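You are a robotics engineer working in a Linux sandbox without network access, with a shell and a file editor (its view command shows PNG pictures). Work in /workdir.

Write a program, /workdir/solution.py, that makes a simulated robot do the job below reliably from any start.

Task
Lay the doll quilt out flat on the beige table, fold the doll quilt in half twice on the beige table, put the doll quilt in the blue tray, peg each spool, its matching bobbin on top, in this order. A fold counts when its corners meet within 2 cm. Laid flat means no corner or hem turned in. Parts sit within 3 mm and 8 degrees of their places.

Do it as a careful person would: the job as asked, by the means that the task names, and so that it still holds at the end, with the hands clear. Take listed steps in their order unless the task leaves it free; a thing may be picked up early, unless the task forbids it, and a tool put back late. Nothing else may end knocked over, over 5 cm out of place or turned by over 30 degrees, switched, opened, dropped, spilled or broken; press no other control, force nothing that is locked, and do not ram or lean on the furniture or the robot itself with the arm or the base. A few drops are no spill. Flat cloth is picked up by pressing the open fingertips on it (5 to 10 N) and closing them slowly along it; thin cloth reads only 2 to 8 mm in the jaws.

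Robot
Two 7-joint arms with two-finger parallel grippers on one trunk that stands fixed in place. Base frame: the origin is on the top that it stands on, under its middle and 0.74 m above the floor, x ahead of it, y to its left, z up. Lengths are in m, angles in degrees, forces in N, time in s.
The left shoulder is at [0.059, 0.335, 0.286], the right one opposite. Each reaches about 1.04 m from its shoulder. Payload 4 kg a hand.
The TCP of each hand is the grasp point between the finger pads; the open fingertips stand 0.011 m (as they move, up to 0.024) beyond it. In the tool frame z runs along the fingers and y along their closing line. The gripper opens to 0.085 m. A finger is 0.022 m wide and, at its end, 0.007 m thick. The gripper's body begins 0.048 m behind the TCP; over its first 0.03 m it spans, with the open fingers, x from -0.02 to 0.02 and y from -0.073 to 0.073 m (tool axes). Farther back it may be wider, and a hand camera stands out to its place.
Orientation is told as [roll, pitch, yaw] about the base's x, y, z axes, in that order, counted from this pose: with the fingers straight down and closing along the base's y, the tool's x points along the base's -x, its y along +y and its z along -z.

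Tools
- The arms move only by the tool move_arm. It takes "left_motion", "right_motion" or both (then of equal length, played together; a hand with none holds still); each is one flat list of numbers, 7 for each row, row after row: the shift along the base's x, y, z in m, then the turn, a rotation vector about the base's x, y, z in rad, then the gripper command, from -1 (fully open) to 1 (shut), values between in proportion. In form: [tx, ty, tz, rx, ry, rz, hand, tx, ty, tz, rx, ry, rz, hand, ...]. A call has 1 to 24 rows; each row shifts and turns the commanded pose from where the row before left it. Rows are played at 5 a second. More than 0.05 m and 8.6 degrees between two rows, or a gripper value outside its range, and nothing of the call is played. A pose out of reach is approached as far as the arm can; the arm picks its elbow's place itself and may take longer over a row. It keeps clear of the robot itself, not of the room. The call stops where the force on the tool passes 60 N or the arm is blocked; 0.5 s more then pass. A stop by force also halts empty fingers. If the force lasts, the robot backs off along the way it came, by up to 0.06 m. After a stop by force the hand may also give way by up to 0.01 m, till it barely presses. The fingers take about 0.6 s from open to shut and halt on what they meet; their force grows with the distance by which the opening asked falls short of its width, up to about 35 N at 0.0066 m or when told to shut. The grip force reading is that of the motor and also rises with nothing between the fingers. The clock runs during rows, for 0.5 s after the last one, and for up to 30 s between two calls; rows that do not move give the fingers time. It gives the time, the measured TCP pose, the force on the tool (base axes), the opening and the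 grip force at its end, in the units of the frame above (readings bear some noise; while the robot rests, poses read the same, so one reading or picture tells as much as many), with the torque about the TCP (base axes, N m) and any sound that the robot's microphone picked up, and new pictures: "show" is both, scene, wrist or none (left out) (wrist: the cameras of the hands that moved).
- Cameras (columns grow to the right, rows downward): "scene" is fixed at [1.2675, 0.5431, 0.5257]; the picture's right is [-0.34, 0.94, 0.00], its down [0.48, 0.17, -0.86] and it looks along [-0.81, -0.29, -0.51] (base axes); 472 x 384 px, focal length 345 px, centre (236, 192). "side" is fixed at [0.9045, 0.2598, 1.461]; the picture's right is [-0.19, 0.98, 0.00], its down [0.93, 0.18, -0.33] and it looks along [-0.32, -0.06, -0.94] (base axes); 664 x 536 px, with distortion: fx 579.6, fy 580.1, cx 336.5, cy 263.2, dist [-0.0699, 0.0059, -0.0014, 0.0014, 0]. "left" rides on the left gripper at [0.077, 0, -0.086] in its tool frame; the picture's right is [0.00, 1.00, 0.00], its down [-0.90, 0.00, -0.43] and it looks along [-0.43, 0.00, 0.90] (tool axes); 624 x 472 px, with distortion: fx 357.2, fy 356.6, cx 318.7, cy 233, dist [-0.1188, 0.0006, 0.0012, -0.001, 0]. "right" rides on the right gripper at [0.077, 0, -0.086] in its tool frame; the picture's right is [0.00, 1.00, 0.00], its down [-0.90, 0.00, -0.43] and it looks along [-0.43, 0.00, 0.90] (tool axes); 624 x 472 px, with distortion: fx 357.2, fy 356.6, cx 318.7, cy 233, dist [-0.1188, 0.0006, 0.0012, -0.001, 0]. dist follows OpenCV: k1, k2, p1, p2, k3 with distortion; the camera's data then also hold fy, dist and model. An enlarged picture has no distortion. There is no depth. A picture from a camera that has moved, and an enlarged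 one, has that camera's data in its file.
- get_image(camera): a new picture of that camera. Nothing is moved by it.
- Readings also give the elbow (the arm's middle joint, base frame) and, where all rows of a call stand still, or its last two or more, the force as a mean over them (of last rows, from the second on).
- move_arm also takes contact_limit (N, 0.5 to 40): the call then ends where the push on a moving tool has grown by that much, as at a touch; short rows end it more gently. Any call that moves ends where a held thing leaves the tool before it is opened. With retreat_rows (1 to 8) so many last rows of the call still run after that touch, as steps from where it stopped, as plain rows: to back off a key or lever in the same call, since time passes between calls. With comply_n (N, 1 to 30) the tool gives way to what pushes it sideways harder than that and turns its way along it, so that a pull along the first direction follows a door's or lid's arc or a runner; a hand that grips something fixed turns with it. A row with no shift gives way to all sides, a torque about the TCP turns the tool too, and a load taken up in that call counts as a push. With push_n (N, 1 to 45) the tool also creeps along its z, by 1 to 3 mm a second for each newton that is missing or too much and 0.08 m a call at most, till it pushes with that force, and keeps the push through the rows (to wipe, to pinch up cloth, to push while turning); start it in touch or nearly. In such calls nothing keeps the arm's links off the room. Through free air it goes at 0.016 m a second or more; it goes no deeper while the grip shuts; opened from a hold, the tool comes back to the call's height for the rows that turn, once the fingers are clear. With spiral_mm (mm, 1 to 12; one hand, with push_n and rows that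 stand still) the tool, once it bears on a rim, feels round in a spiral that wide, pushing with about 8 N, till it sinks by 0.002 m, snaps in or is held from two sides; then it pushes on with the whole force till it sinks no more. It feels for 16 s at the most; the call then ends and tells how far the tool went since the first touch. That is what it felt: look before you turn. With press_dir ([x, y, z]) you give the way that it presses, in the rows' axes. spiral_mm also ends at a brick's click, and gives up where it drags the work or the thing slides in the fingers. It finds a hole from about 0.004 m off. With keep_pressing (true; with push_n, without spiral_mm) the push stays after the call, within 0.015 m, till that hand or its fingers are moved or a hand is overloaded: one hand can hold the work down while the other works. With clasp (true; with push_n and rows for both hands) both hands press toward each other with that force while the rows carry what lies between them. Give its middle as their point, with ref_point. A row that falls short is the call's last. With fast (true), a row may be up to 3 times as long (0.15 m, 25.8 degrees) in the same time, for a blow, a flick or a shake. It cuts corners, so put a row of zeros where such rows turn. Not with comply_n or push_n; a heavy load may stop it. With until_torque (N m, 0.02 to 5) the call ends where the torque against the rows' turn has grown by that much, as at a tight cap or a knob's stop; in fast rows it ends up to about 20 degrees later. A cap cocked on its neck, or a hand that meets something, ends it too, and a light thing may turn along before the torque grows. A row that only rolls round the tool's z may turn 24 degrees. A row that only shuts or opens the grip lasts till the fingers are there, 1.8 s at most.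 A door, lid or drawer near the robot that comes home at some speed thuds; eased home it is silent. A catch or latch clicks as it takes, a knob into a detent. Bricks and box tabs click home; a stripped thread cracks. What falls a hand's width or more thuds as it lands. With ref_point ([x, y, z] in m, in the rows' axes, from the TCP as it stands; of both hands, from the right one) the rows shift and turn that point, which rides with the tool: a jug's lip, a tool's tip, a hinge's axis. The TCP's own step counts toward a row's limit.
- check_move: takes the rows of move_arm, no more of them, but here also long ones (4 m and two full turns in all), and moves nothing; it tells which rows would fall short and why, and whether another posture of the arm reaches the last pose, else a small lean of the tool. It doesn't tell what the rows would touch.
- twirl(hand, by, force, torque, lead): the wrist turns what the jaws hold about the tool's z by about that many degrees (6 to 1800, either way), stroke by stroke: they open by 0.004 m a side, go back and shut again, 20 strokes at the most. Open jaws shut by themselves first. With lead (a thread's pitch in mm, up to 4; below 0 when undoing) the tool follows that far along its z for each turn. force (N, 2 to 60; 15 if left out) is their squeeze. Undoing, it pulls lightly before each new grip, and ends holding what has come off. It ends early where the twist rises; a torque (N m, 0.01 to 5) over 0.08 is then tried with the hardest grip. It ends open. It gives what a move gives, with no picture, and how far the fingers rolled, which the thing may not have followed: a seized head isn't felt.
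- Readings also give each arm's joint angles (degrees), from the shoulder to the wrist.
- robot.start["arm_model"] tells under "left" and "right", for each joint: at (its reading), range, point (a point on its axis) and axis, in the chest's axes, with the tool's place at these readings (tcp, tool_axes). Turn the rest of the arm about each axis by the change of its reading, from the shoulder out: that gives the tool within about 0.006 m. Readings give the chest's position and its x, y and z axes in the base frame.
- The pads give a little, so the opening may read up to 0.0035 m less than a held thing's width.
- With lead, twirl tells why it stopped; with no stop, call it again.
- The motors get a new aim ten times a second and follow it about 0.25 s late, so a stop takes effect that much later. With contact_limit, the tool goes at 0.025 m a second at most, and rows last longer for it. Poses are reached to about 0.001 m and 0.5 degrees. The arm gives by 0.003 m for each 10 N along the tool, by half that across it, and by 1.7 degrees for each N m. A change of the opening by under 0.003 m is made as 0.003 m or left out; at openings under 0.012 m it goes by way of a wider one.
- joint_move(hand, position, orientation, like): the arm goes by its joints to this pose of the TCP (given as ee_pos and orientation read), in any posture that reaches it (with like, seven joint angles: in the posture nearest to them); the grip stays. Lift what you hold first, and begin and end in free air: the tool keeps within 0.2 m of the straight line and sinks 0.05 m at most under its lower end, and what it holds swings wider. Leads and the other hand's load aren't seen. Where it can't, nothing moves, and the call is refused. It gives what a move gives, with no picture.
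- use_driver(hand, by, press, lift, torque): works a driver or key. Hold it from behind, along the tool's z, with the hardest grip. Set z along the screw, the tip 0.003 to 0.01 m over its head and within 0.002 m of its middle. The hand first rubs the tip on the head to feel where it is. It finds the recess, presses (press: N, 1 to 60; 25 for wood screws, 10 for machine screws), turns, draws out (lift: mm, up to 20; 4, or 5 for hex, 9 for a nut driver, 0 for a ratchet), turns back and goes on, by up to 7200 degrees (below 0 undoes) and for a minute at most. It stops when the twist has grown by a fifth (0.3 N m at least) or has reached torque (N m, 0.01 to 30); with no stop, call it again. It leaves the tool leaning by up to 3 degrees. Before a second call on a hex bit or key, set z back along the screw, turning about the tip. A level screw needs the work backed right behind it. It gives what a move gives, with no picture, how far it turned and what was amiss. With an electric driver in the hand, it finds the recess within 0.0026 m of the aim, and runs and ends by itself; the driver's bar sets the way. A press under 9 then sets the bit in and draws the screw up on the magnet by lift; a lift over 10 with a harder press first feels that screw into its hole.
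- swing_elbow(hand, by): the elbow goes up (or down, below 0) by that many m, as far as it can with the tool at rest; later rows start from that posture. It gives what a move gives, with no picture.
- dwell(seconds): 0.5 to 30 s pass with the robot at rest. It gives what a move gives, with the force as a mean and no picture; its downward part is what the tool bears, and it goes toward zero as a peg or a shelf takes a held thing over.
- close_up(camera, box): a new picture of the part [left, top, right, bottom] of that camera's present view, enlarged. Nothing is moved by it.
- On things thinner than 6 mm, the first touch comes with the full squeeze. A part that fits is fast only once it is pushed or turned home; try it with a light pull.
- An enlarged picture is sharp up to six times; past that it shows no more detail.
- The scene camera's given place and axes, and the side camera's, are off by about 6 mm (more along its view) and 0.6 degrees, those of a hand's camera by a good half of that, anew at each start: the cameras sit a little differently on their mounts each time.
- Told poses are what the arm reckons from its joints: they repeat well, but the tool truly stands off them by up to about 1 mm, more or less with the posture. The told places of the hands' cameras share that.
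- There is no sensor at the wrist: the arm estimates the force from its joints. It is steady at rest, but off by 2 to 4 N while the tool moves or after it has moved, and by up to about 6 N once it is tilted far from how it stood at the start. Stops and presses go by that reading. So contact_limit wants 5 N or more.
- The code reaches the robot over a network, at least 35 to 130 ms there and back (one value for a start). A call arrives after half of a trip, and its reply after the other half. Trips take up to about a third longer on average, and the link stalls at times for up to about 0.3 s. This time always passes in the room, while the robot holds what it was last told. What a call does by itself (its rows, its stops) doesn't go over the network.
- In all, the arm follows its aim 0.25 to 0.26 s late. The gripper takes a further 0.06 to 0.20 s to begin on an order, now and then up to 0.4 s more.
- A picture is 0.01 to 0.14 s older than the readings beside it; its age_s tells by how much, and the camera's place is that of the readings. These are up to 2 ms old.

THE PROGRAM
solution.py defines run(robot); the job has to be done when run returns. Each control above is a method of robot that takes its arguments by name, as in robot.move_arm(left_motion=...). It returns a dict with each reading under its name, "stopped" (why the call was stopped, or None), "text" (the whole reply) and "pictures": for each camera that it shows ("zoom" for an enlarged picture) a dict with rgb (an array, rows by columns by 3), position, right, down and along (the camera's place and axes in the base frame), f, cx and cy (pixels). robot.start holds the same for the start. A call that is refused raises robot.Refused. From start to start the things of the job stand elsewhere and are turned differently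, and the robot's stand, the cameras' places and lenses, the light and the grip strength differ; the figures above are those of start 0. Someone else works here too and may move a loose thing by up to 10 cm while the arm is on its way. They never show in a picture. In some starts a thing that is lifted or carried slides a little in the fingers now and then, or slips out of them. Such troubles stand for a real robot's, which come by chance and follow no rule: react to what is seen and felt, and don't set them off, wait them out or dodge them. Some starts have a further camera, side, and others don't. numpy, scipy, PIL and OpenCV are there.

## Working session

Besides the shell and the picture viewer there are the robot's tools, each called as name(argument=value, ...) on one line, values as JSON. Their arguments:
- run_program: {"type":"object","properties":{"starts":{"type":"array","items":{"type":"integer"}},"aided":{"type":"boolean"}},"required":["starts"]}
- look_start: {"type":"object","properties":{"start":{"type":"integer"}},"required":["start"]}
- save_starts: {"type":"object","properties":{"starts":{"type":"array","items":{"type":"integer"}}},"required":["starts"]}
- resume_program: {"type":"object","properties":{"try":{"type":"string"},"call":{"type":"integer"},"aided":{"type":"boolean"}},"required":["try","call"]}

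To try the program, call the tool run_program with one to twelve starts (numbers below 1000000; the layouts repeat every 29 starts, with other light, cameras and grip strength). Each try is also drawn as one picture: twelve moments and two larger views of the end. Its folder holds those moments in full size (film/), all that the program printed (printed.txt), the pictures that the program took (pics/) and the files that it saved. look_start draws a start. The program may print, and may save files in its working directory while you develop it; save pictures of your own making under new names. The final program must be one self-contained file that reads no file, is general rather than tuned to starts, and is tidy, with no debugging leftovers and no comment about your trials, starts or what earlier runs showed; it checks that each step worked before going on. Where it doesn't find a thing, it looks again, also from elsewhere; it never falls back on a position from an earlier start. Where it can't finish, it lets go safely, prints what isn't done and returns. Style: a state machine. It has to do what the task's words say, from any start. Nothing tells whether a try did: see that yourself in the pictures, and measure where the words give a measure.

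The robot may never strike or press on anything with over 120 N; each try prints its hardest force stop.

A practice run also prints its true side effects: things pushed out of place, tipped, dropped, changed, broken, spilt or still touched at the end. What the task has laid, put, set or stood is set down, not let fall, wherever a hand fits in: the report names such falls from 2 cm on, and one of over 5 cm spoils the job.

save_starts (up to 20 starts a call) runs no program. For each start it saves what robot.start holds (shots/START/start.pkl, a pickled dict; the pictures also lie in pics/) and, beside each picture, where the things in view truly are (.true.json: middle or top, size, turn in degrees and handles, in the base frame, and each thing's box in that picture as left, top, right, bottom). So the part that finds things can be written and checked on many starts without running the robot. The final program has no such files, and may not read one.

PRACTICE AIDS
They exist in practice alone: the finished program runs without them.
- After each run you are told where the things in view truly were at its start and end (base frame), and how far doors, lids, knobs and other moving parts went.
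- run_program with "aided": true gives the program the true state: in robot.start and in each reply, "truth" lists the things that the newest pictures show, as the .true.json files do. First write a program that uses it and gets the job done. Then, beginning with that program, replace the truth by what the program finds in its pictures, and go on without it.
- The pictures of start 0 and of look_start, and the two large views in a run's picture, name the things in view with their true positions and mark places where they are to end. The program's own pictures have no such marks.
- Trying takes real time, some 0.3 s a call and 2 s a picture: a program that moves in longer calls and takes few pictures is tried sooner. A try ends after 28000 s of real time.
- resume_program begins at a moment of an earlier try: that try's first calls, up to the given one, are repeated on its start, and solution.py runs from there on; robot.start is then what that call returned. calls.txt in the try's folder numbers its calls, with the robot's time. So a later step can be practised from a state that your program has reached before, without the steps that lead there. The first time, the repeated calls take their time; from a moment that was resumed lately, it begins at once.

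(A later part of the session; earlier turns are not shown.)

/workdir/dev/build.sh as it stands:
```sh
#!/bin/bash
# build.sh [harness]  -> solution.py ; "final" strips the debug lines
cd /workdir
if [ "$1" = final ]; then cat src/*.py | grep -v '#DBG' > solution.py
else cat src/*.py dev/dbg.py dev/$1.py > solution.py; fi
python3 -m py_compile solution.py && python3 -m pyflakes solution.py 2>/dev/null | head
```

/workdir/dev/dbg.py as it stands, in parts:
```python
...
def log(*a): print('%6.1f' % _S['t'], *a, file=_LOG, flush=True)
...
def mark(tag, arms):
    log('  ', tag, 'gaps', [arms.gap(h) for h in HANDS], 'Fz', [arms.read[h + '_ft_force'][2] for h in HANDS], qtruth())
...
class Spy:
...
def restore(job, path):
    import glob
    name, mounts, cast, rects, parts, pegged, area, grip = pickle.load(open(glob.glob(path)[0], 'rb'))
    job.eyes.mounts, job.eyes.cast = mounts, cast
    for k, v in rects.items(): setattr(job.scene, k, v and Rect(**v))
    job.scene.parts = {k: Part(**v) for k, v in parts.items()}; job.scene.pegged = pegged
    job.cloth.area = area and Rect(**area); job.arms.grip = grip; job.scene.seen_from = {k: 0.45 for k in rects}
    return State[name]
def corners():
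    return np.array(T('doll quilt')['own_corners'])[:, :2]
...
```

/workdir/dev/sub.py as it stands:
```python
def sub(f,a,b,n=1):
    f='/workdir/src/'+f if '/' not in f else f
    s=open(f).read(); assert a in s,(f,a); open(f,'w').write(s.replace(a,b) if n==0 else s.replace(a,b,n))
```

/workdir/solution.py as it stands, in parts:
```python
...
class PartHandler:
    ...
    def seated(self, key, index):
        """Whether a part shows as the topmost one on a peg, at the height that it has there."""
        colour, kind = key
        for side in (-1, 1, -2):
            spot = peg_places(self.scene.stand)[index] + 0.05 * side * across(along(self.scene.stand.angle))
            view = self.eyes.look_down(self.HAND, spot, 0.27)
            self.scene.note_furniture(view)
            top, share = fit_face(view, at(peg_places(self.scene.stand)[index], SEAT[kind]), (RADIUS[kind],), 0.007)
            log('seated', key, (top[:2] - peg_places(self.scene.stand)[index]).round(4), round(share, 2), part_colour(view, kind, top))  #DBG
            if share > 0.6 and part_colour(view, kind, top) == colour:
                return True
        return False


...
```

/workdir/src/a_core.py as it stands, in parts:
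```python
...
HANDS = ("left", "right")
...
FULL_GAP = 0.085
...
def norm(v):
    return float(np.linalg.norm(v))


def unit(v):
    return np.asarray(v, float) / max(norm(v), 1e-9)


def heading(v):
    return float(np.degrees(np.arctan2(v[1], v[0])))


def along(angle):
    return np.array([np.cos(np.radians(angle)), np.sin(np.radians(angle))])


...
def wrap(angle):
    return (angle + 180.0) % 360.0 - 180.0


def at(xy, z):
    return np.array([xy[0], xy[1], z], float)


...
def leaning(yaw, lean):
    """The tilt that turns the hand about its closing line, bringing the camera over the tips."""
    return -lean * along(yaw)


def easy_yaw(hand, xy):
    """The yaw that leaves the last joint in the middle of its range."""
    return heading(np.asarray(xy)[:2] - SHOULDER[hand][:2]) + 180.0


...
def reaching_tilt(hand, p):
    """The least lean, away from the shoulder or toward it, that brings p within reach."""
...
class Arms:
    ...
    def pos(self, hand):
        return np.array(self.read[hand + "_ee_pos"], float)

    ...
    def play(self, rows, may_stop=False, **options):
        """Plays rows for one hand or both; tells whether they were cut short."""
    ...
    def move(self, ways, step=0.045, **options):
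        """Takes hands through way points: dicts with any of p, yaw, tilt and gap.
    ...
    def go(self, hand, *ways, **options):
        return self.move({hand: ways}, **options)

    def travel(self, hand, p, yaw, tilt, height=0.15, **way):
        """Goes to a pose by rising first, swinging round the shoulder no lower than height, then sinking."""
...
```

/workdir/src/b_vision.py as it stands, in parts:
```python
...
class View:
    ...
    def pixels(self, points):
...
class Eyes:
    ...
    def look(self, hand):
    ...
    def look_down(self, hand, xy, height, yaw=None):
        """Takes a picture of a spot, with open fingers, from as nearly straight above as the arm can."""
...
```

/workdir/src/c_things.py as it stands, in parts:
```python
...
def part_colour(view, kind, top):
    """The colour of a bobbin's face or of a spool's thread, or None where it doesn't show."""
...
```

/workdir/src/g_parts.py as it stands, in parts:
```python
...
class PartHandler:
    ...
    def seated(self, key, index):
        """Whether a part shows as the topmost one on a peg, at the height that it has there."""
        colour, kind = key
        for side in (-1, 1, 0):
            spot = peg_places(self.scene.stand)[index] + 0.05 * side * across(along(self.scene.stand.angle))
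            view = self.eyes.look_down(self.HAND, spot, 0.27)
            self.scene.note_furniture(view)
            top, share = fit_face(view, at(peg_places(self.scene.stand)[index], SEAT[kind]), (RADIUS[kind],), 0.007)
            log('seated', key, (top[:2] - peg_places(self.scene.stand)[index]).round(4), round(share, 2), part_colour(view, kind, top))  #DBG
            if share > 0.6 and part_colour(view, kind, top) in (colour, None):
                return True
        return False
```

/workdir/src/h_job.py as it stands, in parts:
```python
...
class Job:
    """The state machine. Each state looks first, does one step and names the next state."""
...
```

run_program(starts=[23,21,8,0,7,2], aided=true)

```text
start 23: the program ran to its end; ended at 178 s after 114 calls; force stops 0; side effects: none; picture: runs/049_start23/film.png
truly, at the start (base frame, m): doll quilt middle [0.528, 0.452, 0.019], its own corners [[0.562, 0.46, 0.001], [0.578, 0.383, 0.001], [0.394, 0.448, 0.001], [0.484, 0.609, 0.001]], 31% lying open; beige table top [0.172, 0.082, 0.0], turned 45.0 degrees; basket top [0.254, -0.142, 0.004], turned 28.0 degrees; peg stand middle [0.678, 0.351, 0.042], turned 36.0 degrees; teal quilting spool middle [0.473, 0.231, 0.022], turned -85.0 degrees; teal bobbin middle [0.759, 0.156, 0.01], turned 28.0 degrees; orange quilting spool middle [0.789, 0.306, 0.03], turned 41.0 degrees; orange bobbin middle [0.793, 0.238, 0.014], turned 41.0 degrees; blue tray middle [0.254, -0.142, 0.02], turned 28.0 degrees
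truly, at the end (base frame, m): doll quilt middle [0.528, 0.452, 0.019], its own corners [[0.562, 0.46, 0.001], [0.578, 0.383, 0.001], [0.394, 0.448, 0.001], [0.484, 0.609, 0.001]], 31% lying open; beige table top [0.172, 0.082, 0.0], turned 45.0 degrees; basket top [0.254, -0.142, 0.004], turned 28.0 degrees; peg stand middle [0.677, 0.343, 0.042], turned 33.0 degrees; teal quilting spool middle [0.705, 0.362, 0.043], turned -72.0 degrees; teal bobbin middle [0.705, 0.361, 0.071], turned 119.0 degrees; orange quilting spool middle [0.648, 0.324, 0.043], turned 38.0 degrees; orange bobbin middle [0.648, 0.325, 0.071], turned 45.0 degrees; blue tray middle [0.254, -0.142, 0.02], turned 28.0 degrees

start 21: the program ran to its end; ended at 486 s after 303 calls; force stops 0; side effects: none; picture: runs/049_start21/film.png
truly, at the start (base frame, m): doll quilt middle [0.564, 0.502, 0.02], its own corners [[0.619, 0.502, 0.001], [0.565, 0.43, 0.001], [0.47, 0.591, 0.001], [0.628, 0.642, 0.001]], 28% lying open; beige table top [0.172, 0.082, 0.0], turned 45.0 degrees; basket top [0.276, -0.148, 0.004], turned 61.0 degrees; peg stand middle [0.671, 0.341, 0.042], turned 23.0 degrees; teal quilting spool middle [0.779, 0.136, 0.022], turned 115.0 degrees; teal bobbin middle [0.603, 0.099, 0.006], turned 50.0 degrees; orange quilting spool middle [0.779, 0.289, 0.03], turned 45.0 degrees; orange bobbin middle [0.787, 0.221, 0.014], turned 45.0 degrees; blue tray middle [0.276, -0.148, 0.02], turned 61.0 degrees
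truly, at the end (base frame, m): doll quilt middle [0.564, 0.502, 0.02], its own corners [[0.619, 0.502, 0.001], [0.565, 0.43, 0.001], [0.47, 0.591, 0.001], [0.628, 0.642, 0.001]], 28% lying open; beige table top [0.172, 0.082, 0.0], turned 45.0 degrees; basket top [0.276, -0.148, 0.004], turned 61.0 degrees; peg stand middle [0.674, 0.343, 0.042], turned 21.0 degrees; teal quilting spool middle [0.706, 0.355, 0.043], turned 146.0 degrees; teal bobbin middle [0.699, 0.46, 0.006], turned 84.0 degrees; orange quilting spool middle [0.642, 0.33, 0.043], turned 46.0 degrees; orange bobbin middle [0.643, 0.33, 0.071], turned 51.0 degrees; blue tray middle [0.276, -0.148, 0.02], turned 61.0 degrees
the teal spool doesn't sit on its peg
the teal spool doesn't sit on its peg
the teal spool doesn't sit on its peg
the teal spool doesn't sit on its peg
peg the spools and bobbins: the teal spool isn't where it was
the teal spool doesn't sit on its peg
the teal spool doesn't sit on its peg
the teal spool doesn't sit on its peg
Not done: peg the spools and bobbins; see that the spools and bobbins sit on their pegs

start 8: the program ran to its end; ended at 132 s after 95 calls; force stops 0; side effects: none; picture: runs/049_start8/film.png
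truly, at the start (base frame, m): doll quilt middle [0.585, 0.492, 0.021], its own corners [[0.631, 0.51, 0.001], [0.637, 0.38, 0.005], [0.462, 0.483, 0.001], [0.531, 0.645, 0.002]], 29% lying open; beige table top [0.172, 0.082, 0.0], turned 45.0 degrees; basket top [0.227, -0.147, 0.004], turned 41.0 degrees; peg stand middle [0.653, 0.343, 0.042], turned 30.0 degrees; teal quilting spool middle [0.733, 0.193, 0.03], turned -8.0 degrees; teal bobbin middle [0.64, 0.072, 0.006], turned 116.0 degrees; orange quilting spool middle [0.778, 0.298, 0.03], turned 45.0 degrees; orange bobbin middle [0.787, 0.23, 0.014], turned 45.0 degrees; blue tray middle [0.227, -0.147, 0.02], turned 41.0 degrees
truly, at the end (base frame, m): doll quilt middle [0.585, 0.492, 0.021], its own corners [[0.631, 0.51, 0.001], [0.637, 0.38, 0.005], [0.462, 0.483, 0.001], [0.531, 0.645, 0.002]], 29% lying open; beige table top [0.172, 0.082, 0.0], turned 45.0 degrees; basket top [0.227, -0.147, 0.004], turned 41.0 degrees; peg stand middle [0.653, 0.344, 0.042], turned 30.0 degrees; teal quilting spool middle [0.683, 0.362, 0.043], turned 5.0 degrees; teal bobbin middle [0.682, 0.361, 0.071], turned 145.0 degrees; orange quilting spool middle [0.624, 0.327, 0.043], turned 49.0 degrees; orange bobbin middle [0.624, 0.327, 0.071], turned 53.0 degrees; blue tray middle [0.227, -0.147, 0.02], turned 41.0 degrees

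start 0: the program ran to its end; ended at 163 s after 104 calls; force stops 0; side effects: none; picture: runs/049_start0/film.png
truly, at the start (base frame, m): doll quilt middle [0.53, 0.477, 0.019], its own corners [[0.569, 0.499, 0.003], [0.582, 0.421, 0.001], [0.423, 0.541, 0.001], [0.497, 0.623, 0.001]], 26% lying open; beige table top [0.172, 0.082, 0.0], turned 45.0 degrees; basket top [0.26, -0.167, 0.004], turned 35.0 degrees; peg stand middle [0.693, 0.369, 0.042], turned 70.0 degrees; teal quilting spool middle [0.627, 0.167, 0.022], turned -77.0 degrees; teal bobbin middle [0.885, 0.338, 0.006], turned -5.0 degrees; orange quilting spool middle [0.774, 0.284, 0.03], turned 47.0 degrees; orange bobbin middle [0.785, 0.217, 0.014], turned 47.0 degrees; blue tray middle [0.26, -0.167, 0.02], turned 35.0 degrees
truly, at the end (base frame, m): doll quilt middle [0.53, 0.477, 0.019], its own corners [[0.569, 0.499, 0.003], [0.582, 0.421, 0.001], [0.423, 0.541, 0.001], [0.497, 0.623, 0.001]], 26% lying open; beige table top [0.172, 0.082, 0.0], turned 45.0 degrees; basket top [0.26, -0.167, 0.004], turned 35.0 degrees; peg stand middle [0.689, 0.37, 0.042], turned 72.0 degrees; teal quilting spool middle [0.699, 0.402, 0.043], turned -30.0 degrees; teal bobbin middle [0.699, 0.403, 0.071], turned -8.0 degrees; orange quilting spool middle [0.678, 0.338, 0.043], turned 62.0 degrees; orange bobbin middle [0.678, 0.338, 0.071], turned 49.0 degrees; blue tray middle [0.26, -0.167, 0.02], turned 35.0 degrees
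peg the spools and bobbins: the teal spool isn't under the hand

start 7: the program ran to its end; ended at 121 s after 82 calls; force stops 0; side effects: none; picture: runs/049_start7/film.png
truly, at the start (base frame, m): doll quilt middle [0.512, 0.44, 0.022], its own corners [[0.539, 0.43, 0.005], [0.549, 0.35, 0.001], [0.412, 0.477, 0.001], [0.537, 0.59, 0.001]], 28% lying open; beige table top [0.172, 0.082, 0.0], turned 45.0 degrees; basket top [0.238, -0.106, 0.004], turned 60.0 degrees; peg stand middle [0.673, 0.329, 0.042], turned 56.0 degrees; teal quilting spool middle [0.821, 0.175, 0.022], turned -26.0 degrees; teal bobbin middle [0.678, 0.473, 0.006], turned -171.0 degrees; orange quilting spool middle [0.779, 0.289, 0.03], turned 45.0 degrees; orange bobbin middle [0.787, 0.221, 0.014], turned 45.0 degrees; blue tray middle [0.238, -0.106, 0.02], turned 60.0 degrees
truly, at the end (base frame, m): doll quilt middle [0.512, 0.44, 0.022], its own corners [[0.539, 0.43, 0.005], [0.549, 0.35, 0.001], [0.412, 0.477, 0.001], [0.537, 0.59, 0.001]], 28% lying open; beige table top [0.172, 0.082, 0.0], turned 45.0 degrees; basket top [0.238, -0.106, 0.004], turned 60.0 degrees; peg stand middle [0.671, 0.327, 0.042], turned 55.0 degrees; teal quilting spool middle [0.691, 0.355, 0.043], turned 37.0 degrees; teal bobbin middle [0.691, 0.355, 0.071], turned 179.0 degrees; orange quilting spool middle [0.651, 0.299, 0.043], turned 54.0 degrees; orange bobbin middle [0.652, 0.3, 0.071], turned 11.0 degrees; blue tray middle [0.238, -0.106, 0.02], turned 60.0 degrees

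start 2: the program ran to its end; ended at 135 s after 96 calls; force stops 0; side effects: none; picture: runs/049_start2/film.png
truly, at the start (base frame, m): doll quilt middle [0.535, 0.447, 0.016], its own corners [[0.569, 0.455, 0.006], [0.591, 0.393, 0.001], [0.407, 0.473, 0.008], [0.51, 0.605, 0.002]], 31% lying open; beige table top [0.172, 0.082, 0.0], turned 45.0 degrees; basket top [0.236, -0.164, 0.004], turned 22.0 degrees; peg stand middle [0.696, 0.374, 0.042], turned 57.0 degrees; teal quilting spool middle [0.895, 0.327, 0.022], turned -23.0 degrees; teal bobbin middle [0.633, 0.239, 0.006], turned -6.0 degrees; orange quilting spool middle [0.782, 0.276, 0.03], turned 39.0 degrees; orange bobbin middle [0.784, 0.207, 0.014], turned 39.0 degrees; blue tray middle [0.236, -0.164, 0.02], turned 22.0 degrees
truly, at the end (base frame, m): doll quilt middle [0.535, 0.447, 0.016], its own corners [[0.569, 0.455, 0.006], [0.591, 0.393, 0.001], [0.407, 0.473, 0.008], [0.51, 0.605, 0.002]], 31% lying open; beige table top [0.172, 0.082, 0.0], turned 45.0 degrees; basket top [0.236, -0.164, 0.004], turned 22.0 degrees; peg stand middle [0.695, 0.373, 0.042], turned 56.0 degrees; teal quilting spool middle [0.714, 0.402, 0.043], turned -94.0 degrees; teal bobbin middle [0.714, 0.401, 0.071], turned 9.0 degrees; orange quilting spool middle [0.676, 0.345, 0.043], turned 50.0 degrees; orange bobbin middle [0.676, 0.345, 0.071], turned 43.0 degrees; blue tray middle [0.236, -0.164, 0.02], turned 22.0 degrees
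```

```bash
cd /workdir && for d in runs/049*; do echo "#### $d"; grep 'straighten\|over \[\|spiral\|MISHAP\|seated\|Trace\|ELBOW' $d/log.txt | sed 's/array//g; s/stopped in row.*//' | cut -c1-170 | head -22; done
```

```text
#### runs/049_start0
   3.1 straighten right [-44.2, 46.5, -82.9, 90.9, 46.3, 84.3, 138.3] [-21.8, 24.0, -30.1, 91.8, 12.6, 67.6, 168.9] [ 0.0001  0.0002 -0.0004]
  56.3 over [0.0002 0.0002 0.0005] (([-1.4, -1.1]), ([0.088, 0.133], 1))
  64.4 seated ('orange', 'spool') [ 0.0002 -0.0001] 1.0 None
  66.0 seated ('orange', 'spool') [0.0019 0.0002] 1.0 orange
  82.3 over [-0.0002  0.0003  0.0008] (([0.7, 1.5]), ([0.089, 0.101], 1))
 101.8 spiral [-0.0029  0.0021 -0.0168] -0.0004 (([-0.5,  0.3]), ([0.065, 0.078], 1)) None
 106.6 seated ('orange', 'bobbin') [-0.001  -0.0003] 1.0 orange
 113.3 MISHAP the teal spool isn't under the hand
 128.6 over [-0.0007  0.0002  0.0012] (([-1.5,  0.7]), ([0.089, 0.133], 0))
 137.7 seated ('teal', 'spool') [-0.001  -0.0016] 1.0 teal
 153.2 over [0.0002 0.0004 0.0001] (([-0.5,  0.7]), ([0.088, 0.1], 0))
 158.6 seated ('orange', 'bobbin') [-0.0011 -0.0001] 1.0 orange
 160.0 seated ('teal', 'bobbin') [-0.0002 -0.0001] 1.0 teal
#### runs/049_start2
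   2.5 straighten right [-37.3, 32.1, -57.8, 91.1, 28.1, 72.5, 154.8] [-14.0, 22.3, -18.9, 92.0, 7.8, 66.9, 173.5] [-0.0003  0.0004 -0.0003]
  53.3 over [-0.0004  0.0004 -0.0003] (([-1.5, -0.5]), ([0.088, 0.132], 1))
  61.5 seated ('orange', 'spool') [-0.0004  0.0007] 1.0 orange
  75.9 over [-0.0003 -0.0006  0.0011] (([ 1. , -0.8]), ([0.089, 0.101], 0))
  80.7 spiral [-0.0003  0.0003 -0.0172] -0.0008 (([ 0. , -0.8]), ([0.065, 0.077], 0)) 
  84.4 seated ('orange', 'bobbin') [-0.0007 -0.0003] 0.72 orange
 100.6 over [ 0.0002 -0.0006 -0.0005] (([-1. , -1.2]), ([0.088, 0.132], 0))
 110.1 seated ('teal', 'spool') [-0.0005 -0.001 ] 1.0 teal
 123.8 over [-0.0002 -0.      0.0007] (([-1. , -0.2]), ([0.089, 0.101], 1))
 129.5 seated ('orange', 'bobbin') [-0.0007  0.0017] 0.75 orange
 131.6 seated ('teal', 'bobbin') [-0.001   0.0011] 0.72 teal
#### runs/049_start21
   2.5 straighten right [-37.2, 32.0, -57.7, 91.1, 28.1, 72.5, 154.8] [-14.2, 22.4, -19.0, 92.0, 7.7, 66.9, 173.5] [ 0.0005  0.     -0.0003]
  77.8 over [-0.0005  0.      0.0007] (([-0.7, -0.7]), ([0.089, 0.133], 0))
  85.4 seated ('orange', 'spool') [-0.0009 -0.0005] 1.0 orange
  99.6 over [ 0.0003 -0.0001 -0.0002] (([-0.7, -0.7]), ([0.088, 0.1], 0))
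 105.6 seated ('orange', 'bobbin') [0.     0.0015] 0.78 orange
 120.4 over [ 0.0004 -0.0001  0.0004] (([ 0.7, -0.3]), ([0.088, 0.133], 0))
 128.6 seated ('teal', 'spool') [0.001  0.0014] 1.0 None
 130.3 seated ('teal', 'spool') [ 0.0014 -0.0001] 1.0 None
 132.4 seated ('teal', 'spool') [ 0.0035 -0.0031] 0.47 None
 140.4 straighten left [70.1, 16.8, 41.4, 91.7, 14.2, 69.2, -79.9] [41.6, 14.8, 3.2, 90.6, 25.5, 73.0, -90.8] [ 0.      0.0006 -0.0001]
 174.0 over [ 0.0006 -0.0003 -0.    ] (([-0.3, -1.3]), ([0.091, 0.136], 0))
 182.8 seated ('teal', 'spool') [-0.0001  0.0027] 1.0 None
 184.4 seated ('teal', 'spool') [0.     0.0027] 1.0 None
 186.1 seated ('teal', 'spool') [ 0.0026 -0.002 ] 0.47 None
 224.1 over [0.0003 0.0001 0.0009] (([ 0.7, -0.3]), ([0.089, 0.133], 1))
 232.3 seated ('teal', 'spool') [-0.0005 -0.0001] 1.0 None
 233.9 seated ('teal', 'spool') [ 0.     -0.0009] 1.0 None
 235.7 seated ('teal', 'spool') [ 0.0015 -0.0041] 0.47 teal
 255.0 straighten left [22.7, -5.1, 42.1, 109.8, 15.0, 54.8, -32.0] [-34.9, -2.4, -11.7, 108.5, 9.1, 53.8, -26.0] [-0.0002  0.0003 -0.0002]
 275.2 over [0.0009 0.0011 0.0007] (([0.5, 0.3]), ([0.089, 0.133], 0))
 283.6 seated ('teal', 'spool') [0.     0.0017] 1.0 None
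 285.1 seated ('teal', 'spool') [0.0005 0.0017] 1.0 None
#### runs/049_start23
   2.9 straighten right [-41.8, 35.0, -71.1, 84.8, 33.1, 83.6, 150.4] [-16.3, 20.5, -22.3, 85.5, 8.0, 75.7, 173.1] [-0.0003 -0.0001  0.0002]
  57.0 over [0.0004 0.0002 0.0008] (([ 0.5, -0. ]), ([0.089, 0.133], 0))
  65.4 seated ('orange', 'spool') [0.0007 0.    ] 1.0 orange
  80.4 over [-0.0006  0.0007 -0.0001] (([-1.5,  1. ]), ([0.088, 0.1], 0))
  86.6 seated ('orange', 'bobbin') [-0.0002  0.0003] 1.0 orange
 101.3 over [0.0003 0.     0.0005] (([1.5, 0. ]), ([0.088, 0.133], 0))
 109.3 spiral [-0.0005 -0.0003 -0.0608] 0.0001 (([0.5, 0. ]), ([0.021, 0.065], 0)) 
 113.7 seated ('teal', 'spool') [-0.0011 -0.0001] 1.0 teal
 148.2 over [-0.0004 -0.      0.0003] (([-2.5, -1. ]), ([0.084, 0.096], 0))
 167.6 spiral [ 0.0025 -0.0086 -0.0157] 0.0041 (([-0.5, -0.5]), ([0.065, 0.077], 1)) None
 171.8 seated ('orange', 'bobbin') [-0.0001 -0.0003] 0.83 orange
 173.2 seated ('teal', 'bobbin') [-0.0016 -0.0019] 1.0 teal
 178.2 straighten left [4.1, 25.1, 45.5, 91.8, -18.9, 70.6, -0.2] [-18.8, 21.2, 11.0, 90.9, -4.2, 67.8, -14.4] [0.0002 0.0002 0.0005]
#### runs/049_start7
   2.9 straighten right [41.8, 32.0, 67.1, 93.9, -30.3, 74.5, -149.4] [13.9, 21.3, 20.5, 93.1, -7.8, 66.9, -171.8] [-0.0002  0.      0.    ]
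  39.6 over [-0.0002 -0.0009  0.0003] (([-1. , -0.8]), ([0.088, 0.132], 0))
  47.5 seated ('orange', 'spool') [-0.0011  0.0013] 1.0 orange
  61.6 over [-0.0004 -0.0004 -0.0002] (([-2. ,  0.2]), ([0.088, 0.1], 0))
  68.0 seated ('orange', 'bobbin') [0.0003 0.001 ] 1.0 orange
  85.0 over [-0.0004  0.0002  0.0006] (([-2. ,  0.5]), ([0.088, 0.133], 1))
  94.0 seated ('teal', 'spool') [ 0.     -0.0004] 1.0 teal
 109.8 over [ 0.0005 -0.0001  0.0003] (([-0.5,  0.1]), ([0.088, 0.1], 0))
 115.9 seated ('orange', 'bobbin') [-0.0005  0.0005] 0.89 orange
 117.3 seated ('teal', 'bobbin') [-0.0015 -0.0015] 1.0 teal
#### runs/049_start8
   2.8 straighten right [41.7, 31.9, 67.1, 94.0, -30.3, 74.6, -149.2] [13.7, 21.3, 20.5, 92.9, -8.1, 67.2, -171.1] [-0.0001 -0.0004  0.0003]
  56.2 over [ 0.0004 -0.0006  0.0005] (([-0.6,  1. ]), ([0.089, 0.133], 0))
  63.9 seated ('orange', 'spool') [-0.0009 -0.0004] 1.0 orange
  78.5 over [ 0.0005  0.0001 -0.0005] (([-0.6,  2. ]), ([0.087, 0.099], 0))
  84.1 seated ('orange', 'bobbin') [0.0007 0.0007] 0.97 orange
 101.0 over [ 0.0002 -0.0007  0.0004] (([0.6, 1. ]), ([0.088, 0.133], 1))
 109.0 seated ('teal', 'spool') [-0.0009  0.    ] 1.0 teal
 122.6 over [ 0.0008 -0.0002  0.0001] (([-0.4,  1. ]), ([0.088, 0.1], 0))
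 128.3 seated ('orange', 'bobbin') [-0.0013 -0.0003] 0.83 orange
 129.7 seated ('teal', 'bobbin') [-0.0013 -0.0004] 0.81 teal
```

```bash
cd /workdir && python3 - <<'E'
exec(open('dev/sub.py').read())
G='src/g_parts.py'
sub(G,"if share > 0.6 and part_colour(view, kind, top) == colour:","if share > 0.6 and part_colour(view, kind, top) in (colour, None):")
sub(G,"for side in (-1, 1, -2):","for side in (-1, 1, 0):")
E
cp -r src bak/src_049; for r in 043 044 041; do grep -h 'REL\|CFG' runs/${r}_start18/log.txt | cut -c1-200; done; ls runs/043_start18
```

```text
 282.5 CFG {'lead': 4}
 294.0 REL touch    [(-166, -74, 1), (168, -77, 1), (171, -78, 4), (-166, -76, 4)] all 337 top 11 gaps 0.0851 0.0851
 299.4 REL closed   [(-130, -73, 1), (133, -67, 1), (136, -67, 4), (-130, -74, 4)] all 267 top 33 gaps 0.0049 0.0053
 303.1 REL carried  [(-31, -67, 53), (-27, -66, 53), (-13, -73, 52), (-32, -73, 59)] all 20 top 214 gaps 0.0038 0.0032
 305.9 REL carried  [(-148, -64, 3), (-145, -60, 2), (-133, -68, 1), (-149, -70, 4)] all 16 top 35 gaps 0.0038 0.0032
 309.8 REL released [(-149, -61, 3), (-145, -59, 2), (-133, -66, 1), (-150, -68, 4)] all 17 top 29 gaps 0.0353 0.0353
 282.5 CFG {'lead': 5, 'o2': 0.0}
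 294.6 REL touch    [(-167, -75, 1), (166, -77, 1), (168, -78, 4), (-167, -78, 4)] all 337 top 11 gaps 0.0851 0.0851
 300.6 REL closed   [(-130, -77, 1), (126, -81, 1), (126, -83, 5), (-130, -79, 4)] all 257 top 34 gaps 0.0028 0.0032
 304.2 REL carried  [(-41, -71, 60), (-27, -76, 56), (-12, -77, 53), (-44, -74, 62)] all 33 top 215 gaps 0.0024 0.0032
 307.0 REL carried  [(-144, -73, 2), (-132, -76, 2), (-111, -81, 1), (-145, -75, 4)] all 35 top 36 gaps 0.0028 0.0032
 311.7 REL released [(-143, -75, 1), (-133, -77, 1), (-111, -82, 1), (-146, -77, 4)] all 35 top 28 gaps 0.0347 0.0353
 282.5 CFG {'span2': 0.095, 'l2': 0.013}
 294.6 REL touch    [(-166, -61, 1), (168, -68, 1), (170, -69, 4), (-166, -65, 4)] all 337 top 13 gaps 0.0851 0.0851
 299.1 REL closed   [(-132, -53, 1), (132, -62, 1), (133, -66, 4), (-131, -50, 4)] all 266 top 36 gaps 0.0035 0.0032
 302.9 REL carried  [(-27, -48, 55), (-12, -66, 54), (-2, -63, 52), (-28, -29, 62)] all 44 top 215 gaps 0.0032 0.0032
 305.8 REL carried  [(-147, -49, 6), (-147, -53, 8), (-136, -63, 1), (-145, -36, 6)] all 29 top 38 gaps 0.0032 0.0035
 309.9 REL released [(-145, -48, 7), (-144, -52, 8), (-134, -63, 1), (-142, -35, 6)] all 30 top 47 gaps 0.0347 0.0353
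calls.txt
film
film.png
log.txt
pics
printed.txt
q001.jpg
s01_closed.jpg
s02_carried.jpg
solution.py
state_000.pkl
state_013.pkl
v001_right.pkl
v001_right.png
v002_left.pkl
v002_left.png
v003_right.pkl
v003_right.png
```

```bash
cd /workdir && cat dev/qm.py; python3 dev/qm.py 028 8 240 23 7; ls view | tail -3
```

```text
import sys,glob,cv2,numpy as np
sys.path.insert(0,'/workdir/dev'); from mont import mont
# qm.py run cols size starts... : one row of quilt plans per start
run,cols,size=sys.argv[1],int(sys.argv[2]),int(sys.argv[3]); ims=[];lab=[]
for s in sys.argv[4:]:
    s,_,skip=s.partition(':'); fs=sorted(glob.glob('/workdir/runs/%s_start%s/q*.jpg'%(run,s)))[int(skip or 0):][:cols]
    ims+=[cv2.imread(f)[15:-15,15:-15] for f in fs]+[np.zeros((9,9,3),np.uint8)]*(cols-len(fs)); lab+=[s+' '+f[-7:-4] for f in fs]+['']*(cols-len(fs))
cv2.imwrite('/tmp/m.png',mont(ims,cols,size,size,lab))
a.png
b.png
m.png
```

```bash
cd /workdir && python3 dev/qm.py 028 6 300 23:2 23:8 7:7 13:10
```

```text
(no output)
```

View /tmp/m.png

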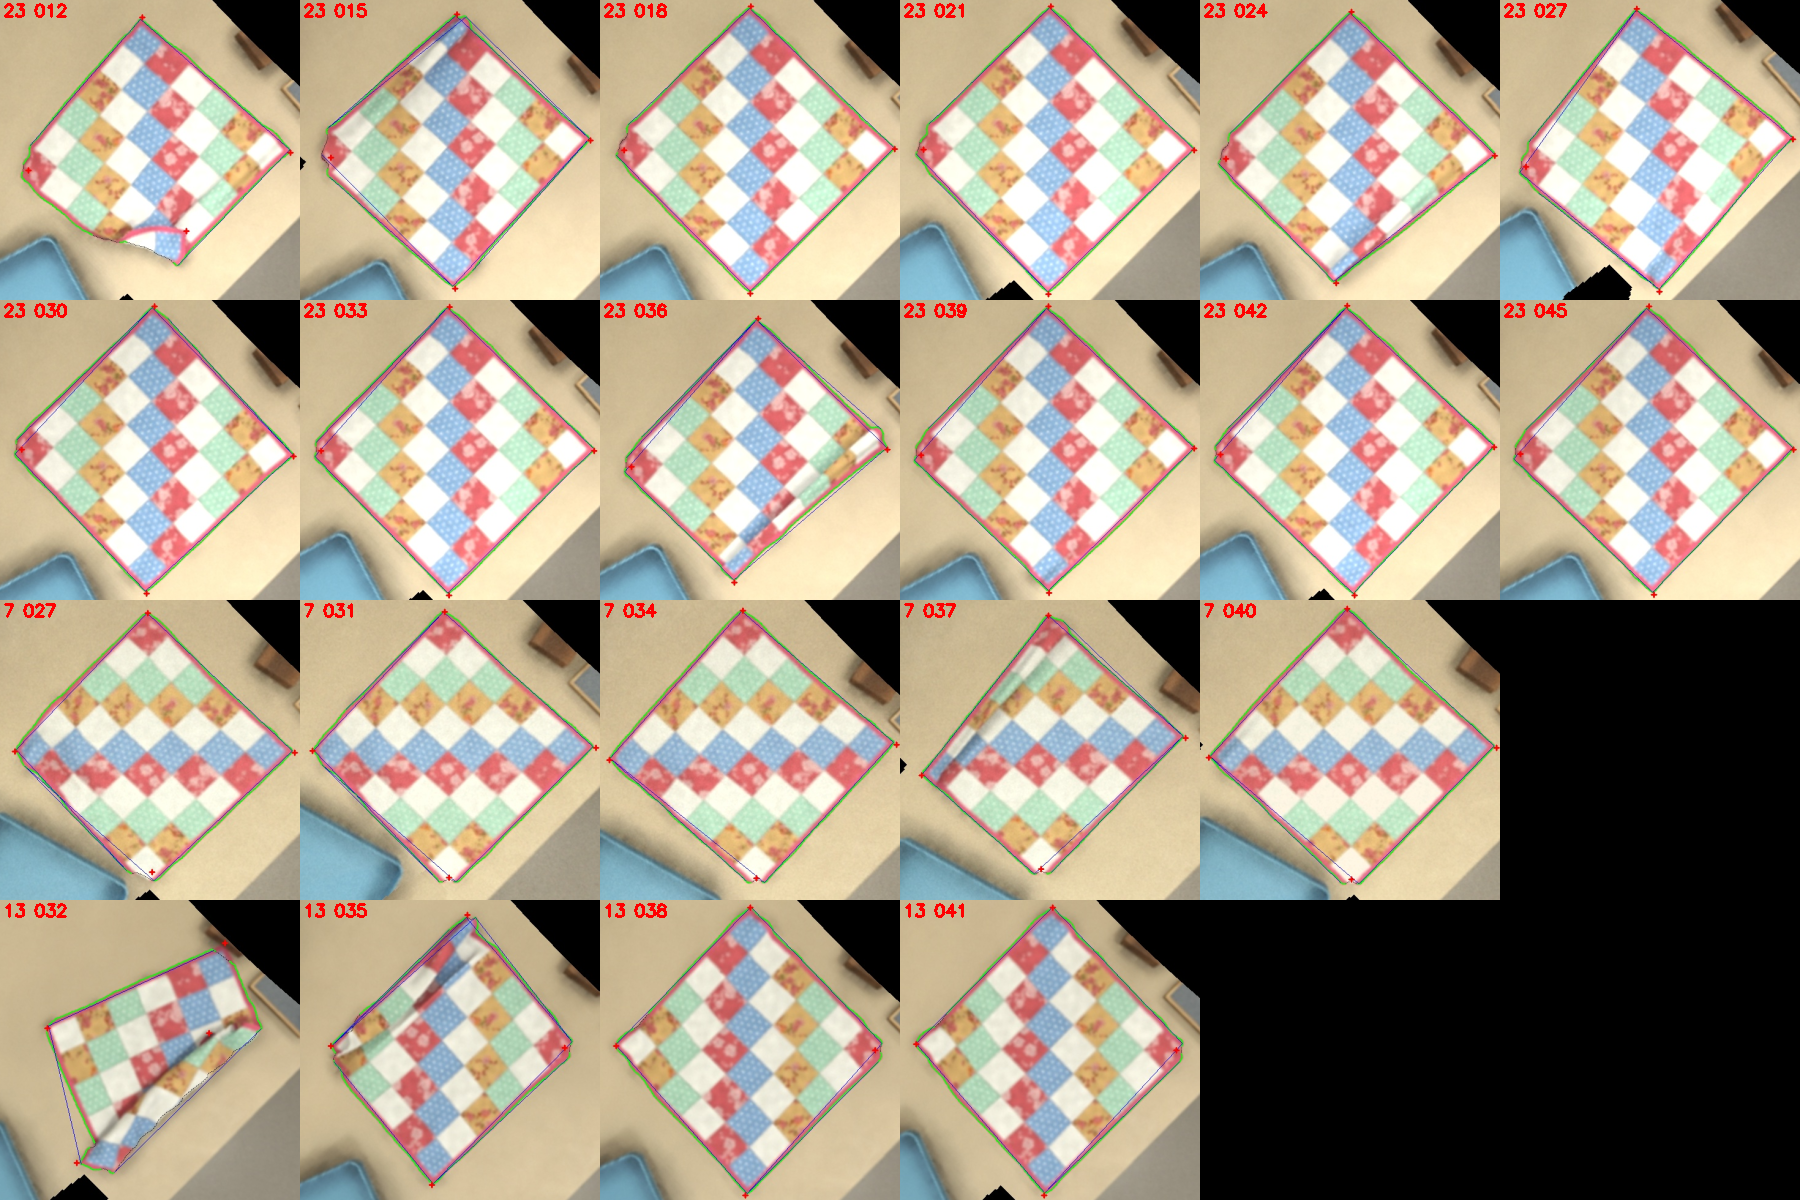

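```bash
cd /workdir && python3 dev/qm.py 028 7 260 23 7 13 13:5; grep -h 'DRAPE\|SPREAD\|quilt area\|closed\|released' runs/028_start23/log.txt | head -12 | cut -c1-210
```

```text
  26.7 closed 0.0269 [-0.0006 -0.0004 -0.0007] [ 0.0005 -0.     -0.0117]
  38.4 quilt area 0.306 flat False box [0.1956 0.2352] 54.1 hem 0.63 Q [(723, -72, 1), (680, -138, 1), (595, 38, 1), (773, 88, 1)] open 0.31 top 0.068 pair 184 all 245
  38.4 DRAPE 0 0.745 0.063
  53.5    closed gaps [0.0027, 0.0853] Fz [8.3, 0.1] Q [(723, -73, 1), (680, -138, 1), (587, 58, 1), (759, 74, 1)] open 0.31 top 0.064 pair 173 all 226
  68.3    released gaps [0.0503, 0.0853] Fz [-1.0, 0.1] Q [(359, -149, 1), (508, -72, 9), (460, -267, 6), (291, -330, 1)] open 0.47 top 0.038 pair 179 all 336
  76.7 quilt area 0.459 flat False box [0.225  0.3485] 36.4 hem 0.59 Q [(359, -149, 1), (508, -72, 9), (460, -267, 6), (291, -330, 1)] open 0.47 top 0.038 pair 179 all 336
  76.7 SPREAD 0.256 1.0 [(np.float64(0.478), np.float64(-0.086), np.float64(-0.566020719013757)), (np.float64(0.445), np.float64(-0.297), np.float64(0.7075258987671962))]
  86.9    closed gaps [0.002, 0.0027] Fz [8.9, 8.0] Q [(357, -149, 1), (470, -65, 7), (438, -275, 13), (292, -330, 1)] open 0.40 top 0.037 pair 156 all 319
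 104.7    released gaps [0.0503, 0.0503] Fz [-0.5, -0.4] Q [(581, -55, 1), (596, -383, 7), (385, -353, 10), (273, -100, 1)] open 0.89 top 0.025 pair 312 all 429
 109.7 quilt area 0.870 flat False box [0.3318 0.3291] 48.7 hem 0.88 Q [(581, -55, 1), (596, -383, 7), (385, -353, 10), (273, -100, 1)] open 0.89 top 0.025 pair 312 all 429
 109.7 SPREAD 0.273 1.0 [(np.float64(0.558), np.float64(-0.091), np.float64(0.0)), (np.float64(0.329), np.float64(-0.107), np.float64(0.0))]
 119.0    closed gaps [0.002, 0.002] Fz [8.3, 7.7] Q [(585, -100, 0), (596, -383, 7), (385, -353, 11), (289, -117, 1)] open 0.78 top 0.025 pair 283 all 406
```

View /tmp/m.png

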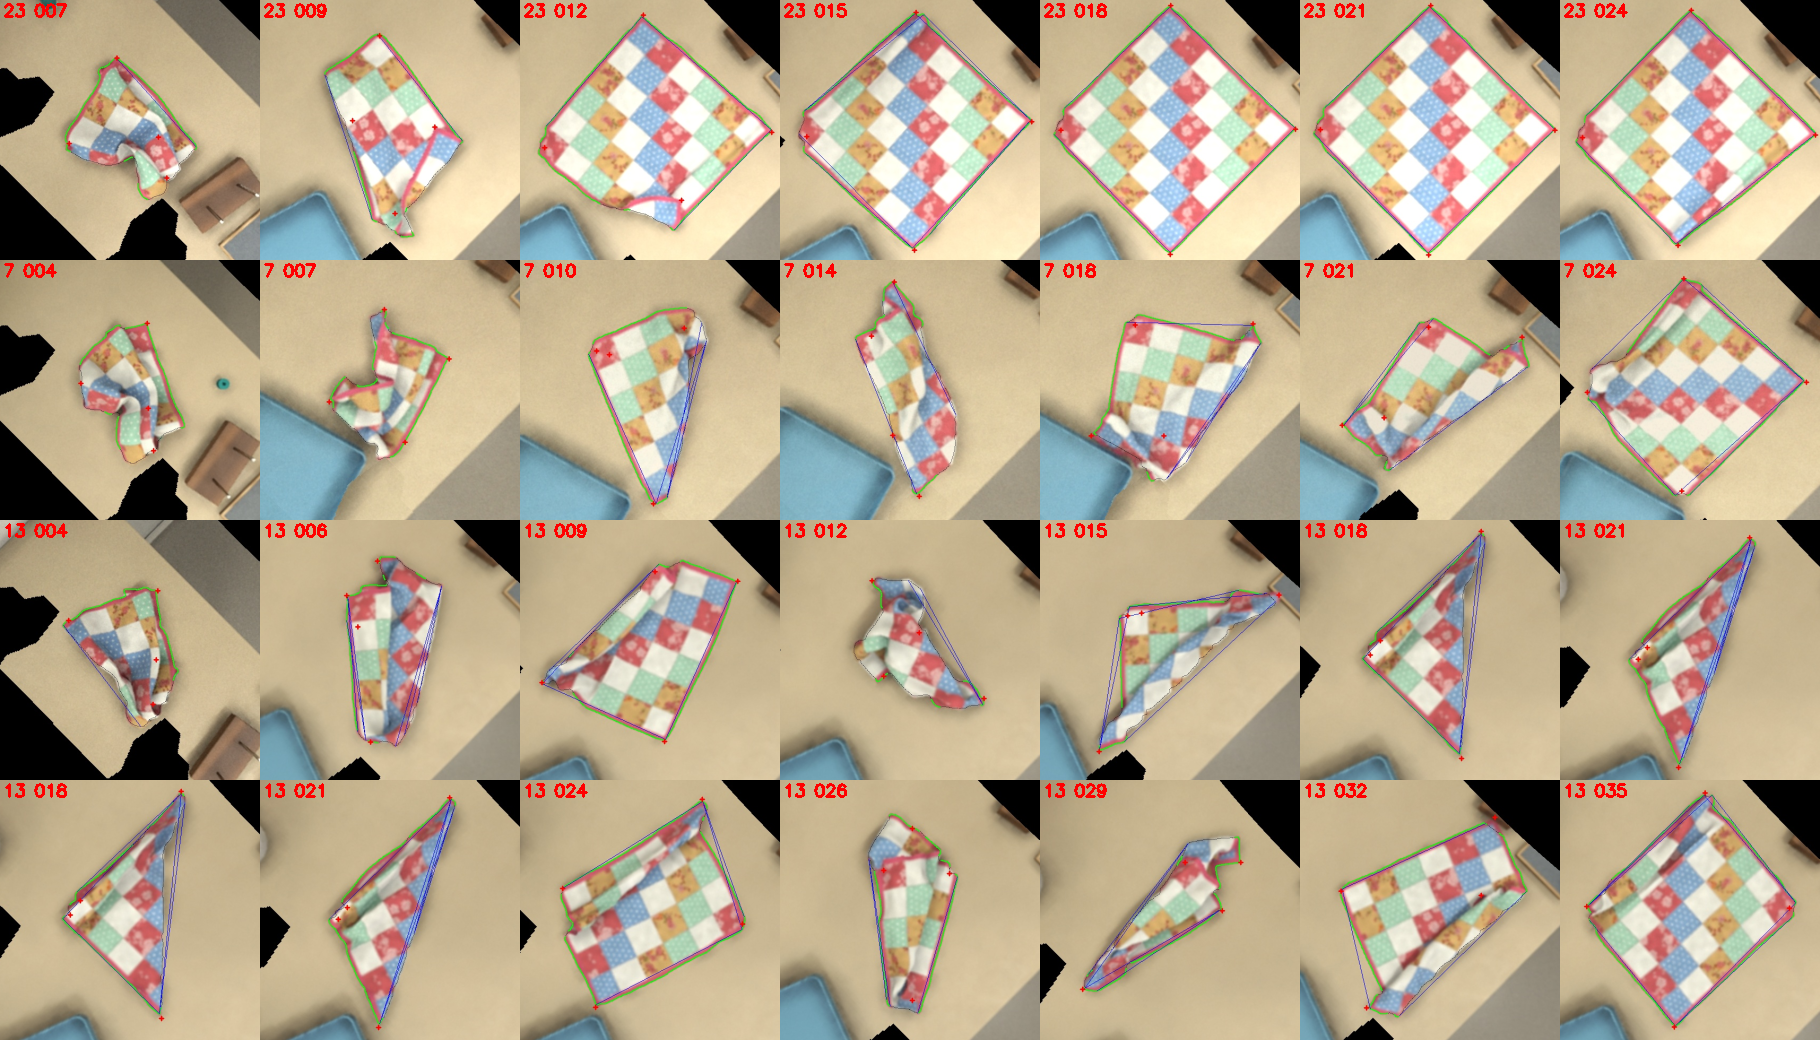

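```bash
cd /workdir && ls runs/028_start23/state_* | tr '\n' ' '; grep -h '== FL\|quilt area' runs/028_start23/log.txt | sed -n 7,12p | cut -c1-200
cat > dev/x5.py <<'E'

def zoom(tag, hand, p, half=0.03):
    job = _S['job']; v = job.eyes.look(hand); c = v.pixels(np.array(p)); w = half / norm(p - v.origin) * v.focal[0]
    im = job.robot._r.close_up(camera=hand, box=[int(c[0] - w), int(c[1] - w * 0.75), int(c[0] + w), int(c[1] + w * 0.75)])['pictures']['zoom']['rgb']
    _S['snaps'] = _S.get('snaps', 0) + 1; cv2.imwrite('s%02d_%s.jpg' % (_S['snaps'], tag), im[..., ::-1])
def worst(q):
    box = q.box; cs = box.centre + np.array([[1, 1], [1, -1], [-1, 1], [-1, -1]]) * box.size / 2 @ box.axes
    d = cKDTree(q.outline).query(cs)[0]; log('corner gaps', d.round(4), [round(min(norm(c - t) for t in corners()), 4) for c in cs]); return cs[d.argmax()]
def run(robot):
    job = _S['job'] = Job(Spy(robot)); arms, cloth = job.arms, job.cloth
    restore(job, '/workdir/runs/028_start23/state_077.pkl')
    try:
        q = cloth.look(); c = worst(q); out = unit(c - q.centre); hand = 'right'
        job.eyes.look_down(hand, c - 0.015 * out, 0.16); zoom('top', hand, at(c - 0.015 * out, 0.0))
        for yaw in (heading(-out), heading(-out) + 70):
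            tilt = leaning(yaw, 20); arms.travel(hand, at(c - 0.02 * out + 0.0 * along(yaw), 0.04), yaw, tilt, gap=FULL_GAP); zoom('side', hand, at(c - 0.015 * out, 0.0))
        for push in (4, 10):
            yaw = easy_yaw(hand, c); yaw = heading(out) + 90 * np.round(wrap(yaw - heading(out)) / 90)
            hold = c - 0.2 * out
            arms.travel('left', at(hold + 0.05 * U, 0.05), easy_yaw('left', hold), reaching_tilt('left', at(hold, 0.03)), gap=0.04)
            arms.go('left', dict(p=at(arms.pos('left'), 0.005)), step=0.005, contact_limit=10)
            arms.travel(hand, at(c - 0.035 * out, 0.04), yaw, (0, 0), gap=0.0)
            arms.go(hand, dict(p=at(arms.pos(hand), 0.005)), step=0.005, contact_limit=5)
            arms.play({hand: [[*(0.01 * out), 0, 0, 0, 0, 1]] * 5}, push_n=push); mark('wiped', arms)
            arms.move({h: [dict(p=at(arms.pos(h), 0.12))] for h in HANDS})
            q = cloth.look(); c = worst(q)
            job.eyes.look_down(hand, c - 0.015 * out, 0.16); zoom('top', hand, at(c - 0.015 * out, 0.0))
    except Exception: log(traceback.format_exc())
E
dev/build.sh x5
```

```text
runs/028_start23/state_000.pkl runs/028_start23/state_006.pkl runs/028_start23/state_019.pkl runs/028_start23/state_030.pkl runs/028_start23/state_046.pkl runs/028_start23/state_062.pkl runs/028_start23/state_072.pkl runs/028_start23/state_082.pkl runs/028_start23/state_098.pkl runs/028_start23/state_108.pkl runs/028_start23/state_118.pkl runs/028_start23/state_128.pkl runs/028_start23/state_144.pkl runs/028_start23/state_154.pkl runs/028_start23/state_164.pkl runs/028_start23/state_174.pkl  135.9 == FLATTEN  real 556 calls 62 j3 [21.6, -34.2] elbow v 0.085
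 138.8 quilt area 0.932 flat False box [0.3429 0.332 ] 45.6 hem 0.95 Q [(592, -4, 1), (600, -303, 9), (273, -318, 1), (281, -23, 1)] open 0.94 top 0.022 pair 300 all 448
 152.2 == FLATTEN  real 583 calls 72 j3 [18.2, -31.2] elbow v -0.095
 157.1 quilt area 0.985 flat False box [0.3366 0.3358] 45.1 hem 0.97 Q [(602, -30, 1), (603, -361, 9), (269, -361, 1), (289, -50, 1)] open 1.00 top 0.015 pair 331 all 469
 170.0 == FLATTEN  real 616 calls 82 j3 [16.2, -30.6] elbow v -0.129
 175.2 quilt area 0.985 flat False box [0.3367 0.3358] 45.0 hem 0.99 Q [(604, -83, 1), (603, -415, 9), (269, -413, 1), (291, -102, 1)] open 0.99 top 0.015 pair 332 all 470
```

```bash
cd /workdir && sed -i 's/state_077/state_072/' dev/x5.py && dev/build.sh x5
```

```text
(no output)
```

resume_program(try="028_start23", call=72, aided=true)

```text
start 23: the program ran to its end; ended at 211 s after 32 calls; force stops 0; side effects: none; picture: runs/050_start23/film.png
truly, at the start (base frame, m): doll quilt middle [0.528, 0.452, 0.019], its own corners [[0.562, 0.46, 0.001], [0.578, 0.383, 0.001], [0.394, 0.448, 0.001], [0.484, 0.609, 0.001]], 31% lying open; beige table top [0.172, 0.082, 0.0], turned 45.0 degrees; basket top [0.254, -0.142, 0.004], turned 28.0 degrees; peg stand middle [0.678, 0.351, 0.042], turned 36.0 degrees; teal quilting spool middle [0.473, 0.231, 0.022], turned -85.0 degrees; teal bobbin middle [0.759, 0.156, 0.01], turned 28.0 degrees; orange quilting spool middle [0.789, 0.306, 0.03], turned 41.0 degrees; orange bobbin middle [0.793, 0.238, 0.014], turned 41.0 degrees; blue tray middle [0.254, -0.142, 0.02], turned 28.0 degrees
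truly, at the end (base frame, m): doll quilt middle [0.408, 0.169, 0.001], its own corners [[0.413, 0.392, 0.001], [0.642, 0.164, 0.009], [0.399, -0.057, 0.001], [0.191, 0.17, 0.001]], 96% lying open; beige table top [0.172, 0.082, 0.0], turned 45.0 degrees; basket top [0.254, -0.142, 0.004], turned 28.0 degrees; peg stand middle [0.678, 0.351, 0.042], turned 36.0 degrees; teal quilting spool middle [0.359, 0.709, 0.022], turned -21.0 degrees; teal bobbin middle [0.759, 0.156, 0.01], turned 28.0 degrees; orange quilting spool middle [0.789, 0.306, 0.03], turned 41.0 degrees; orange bobbin middle [0.793, 0.238, 0.014], turned 41.0 degrees; peg stand parts board middle [0.792, 0.273, 0.004], turned 41.0 degrees
```

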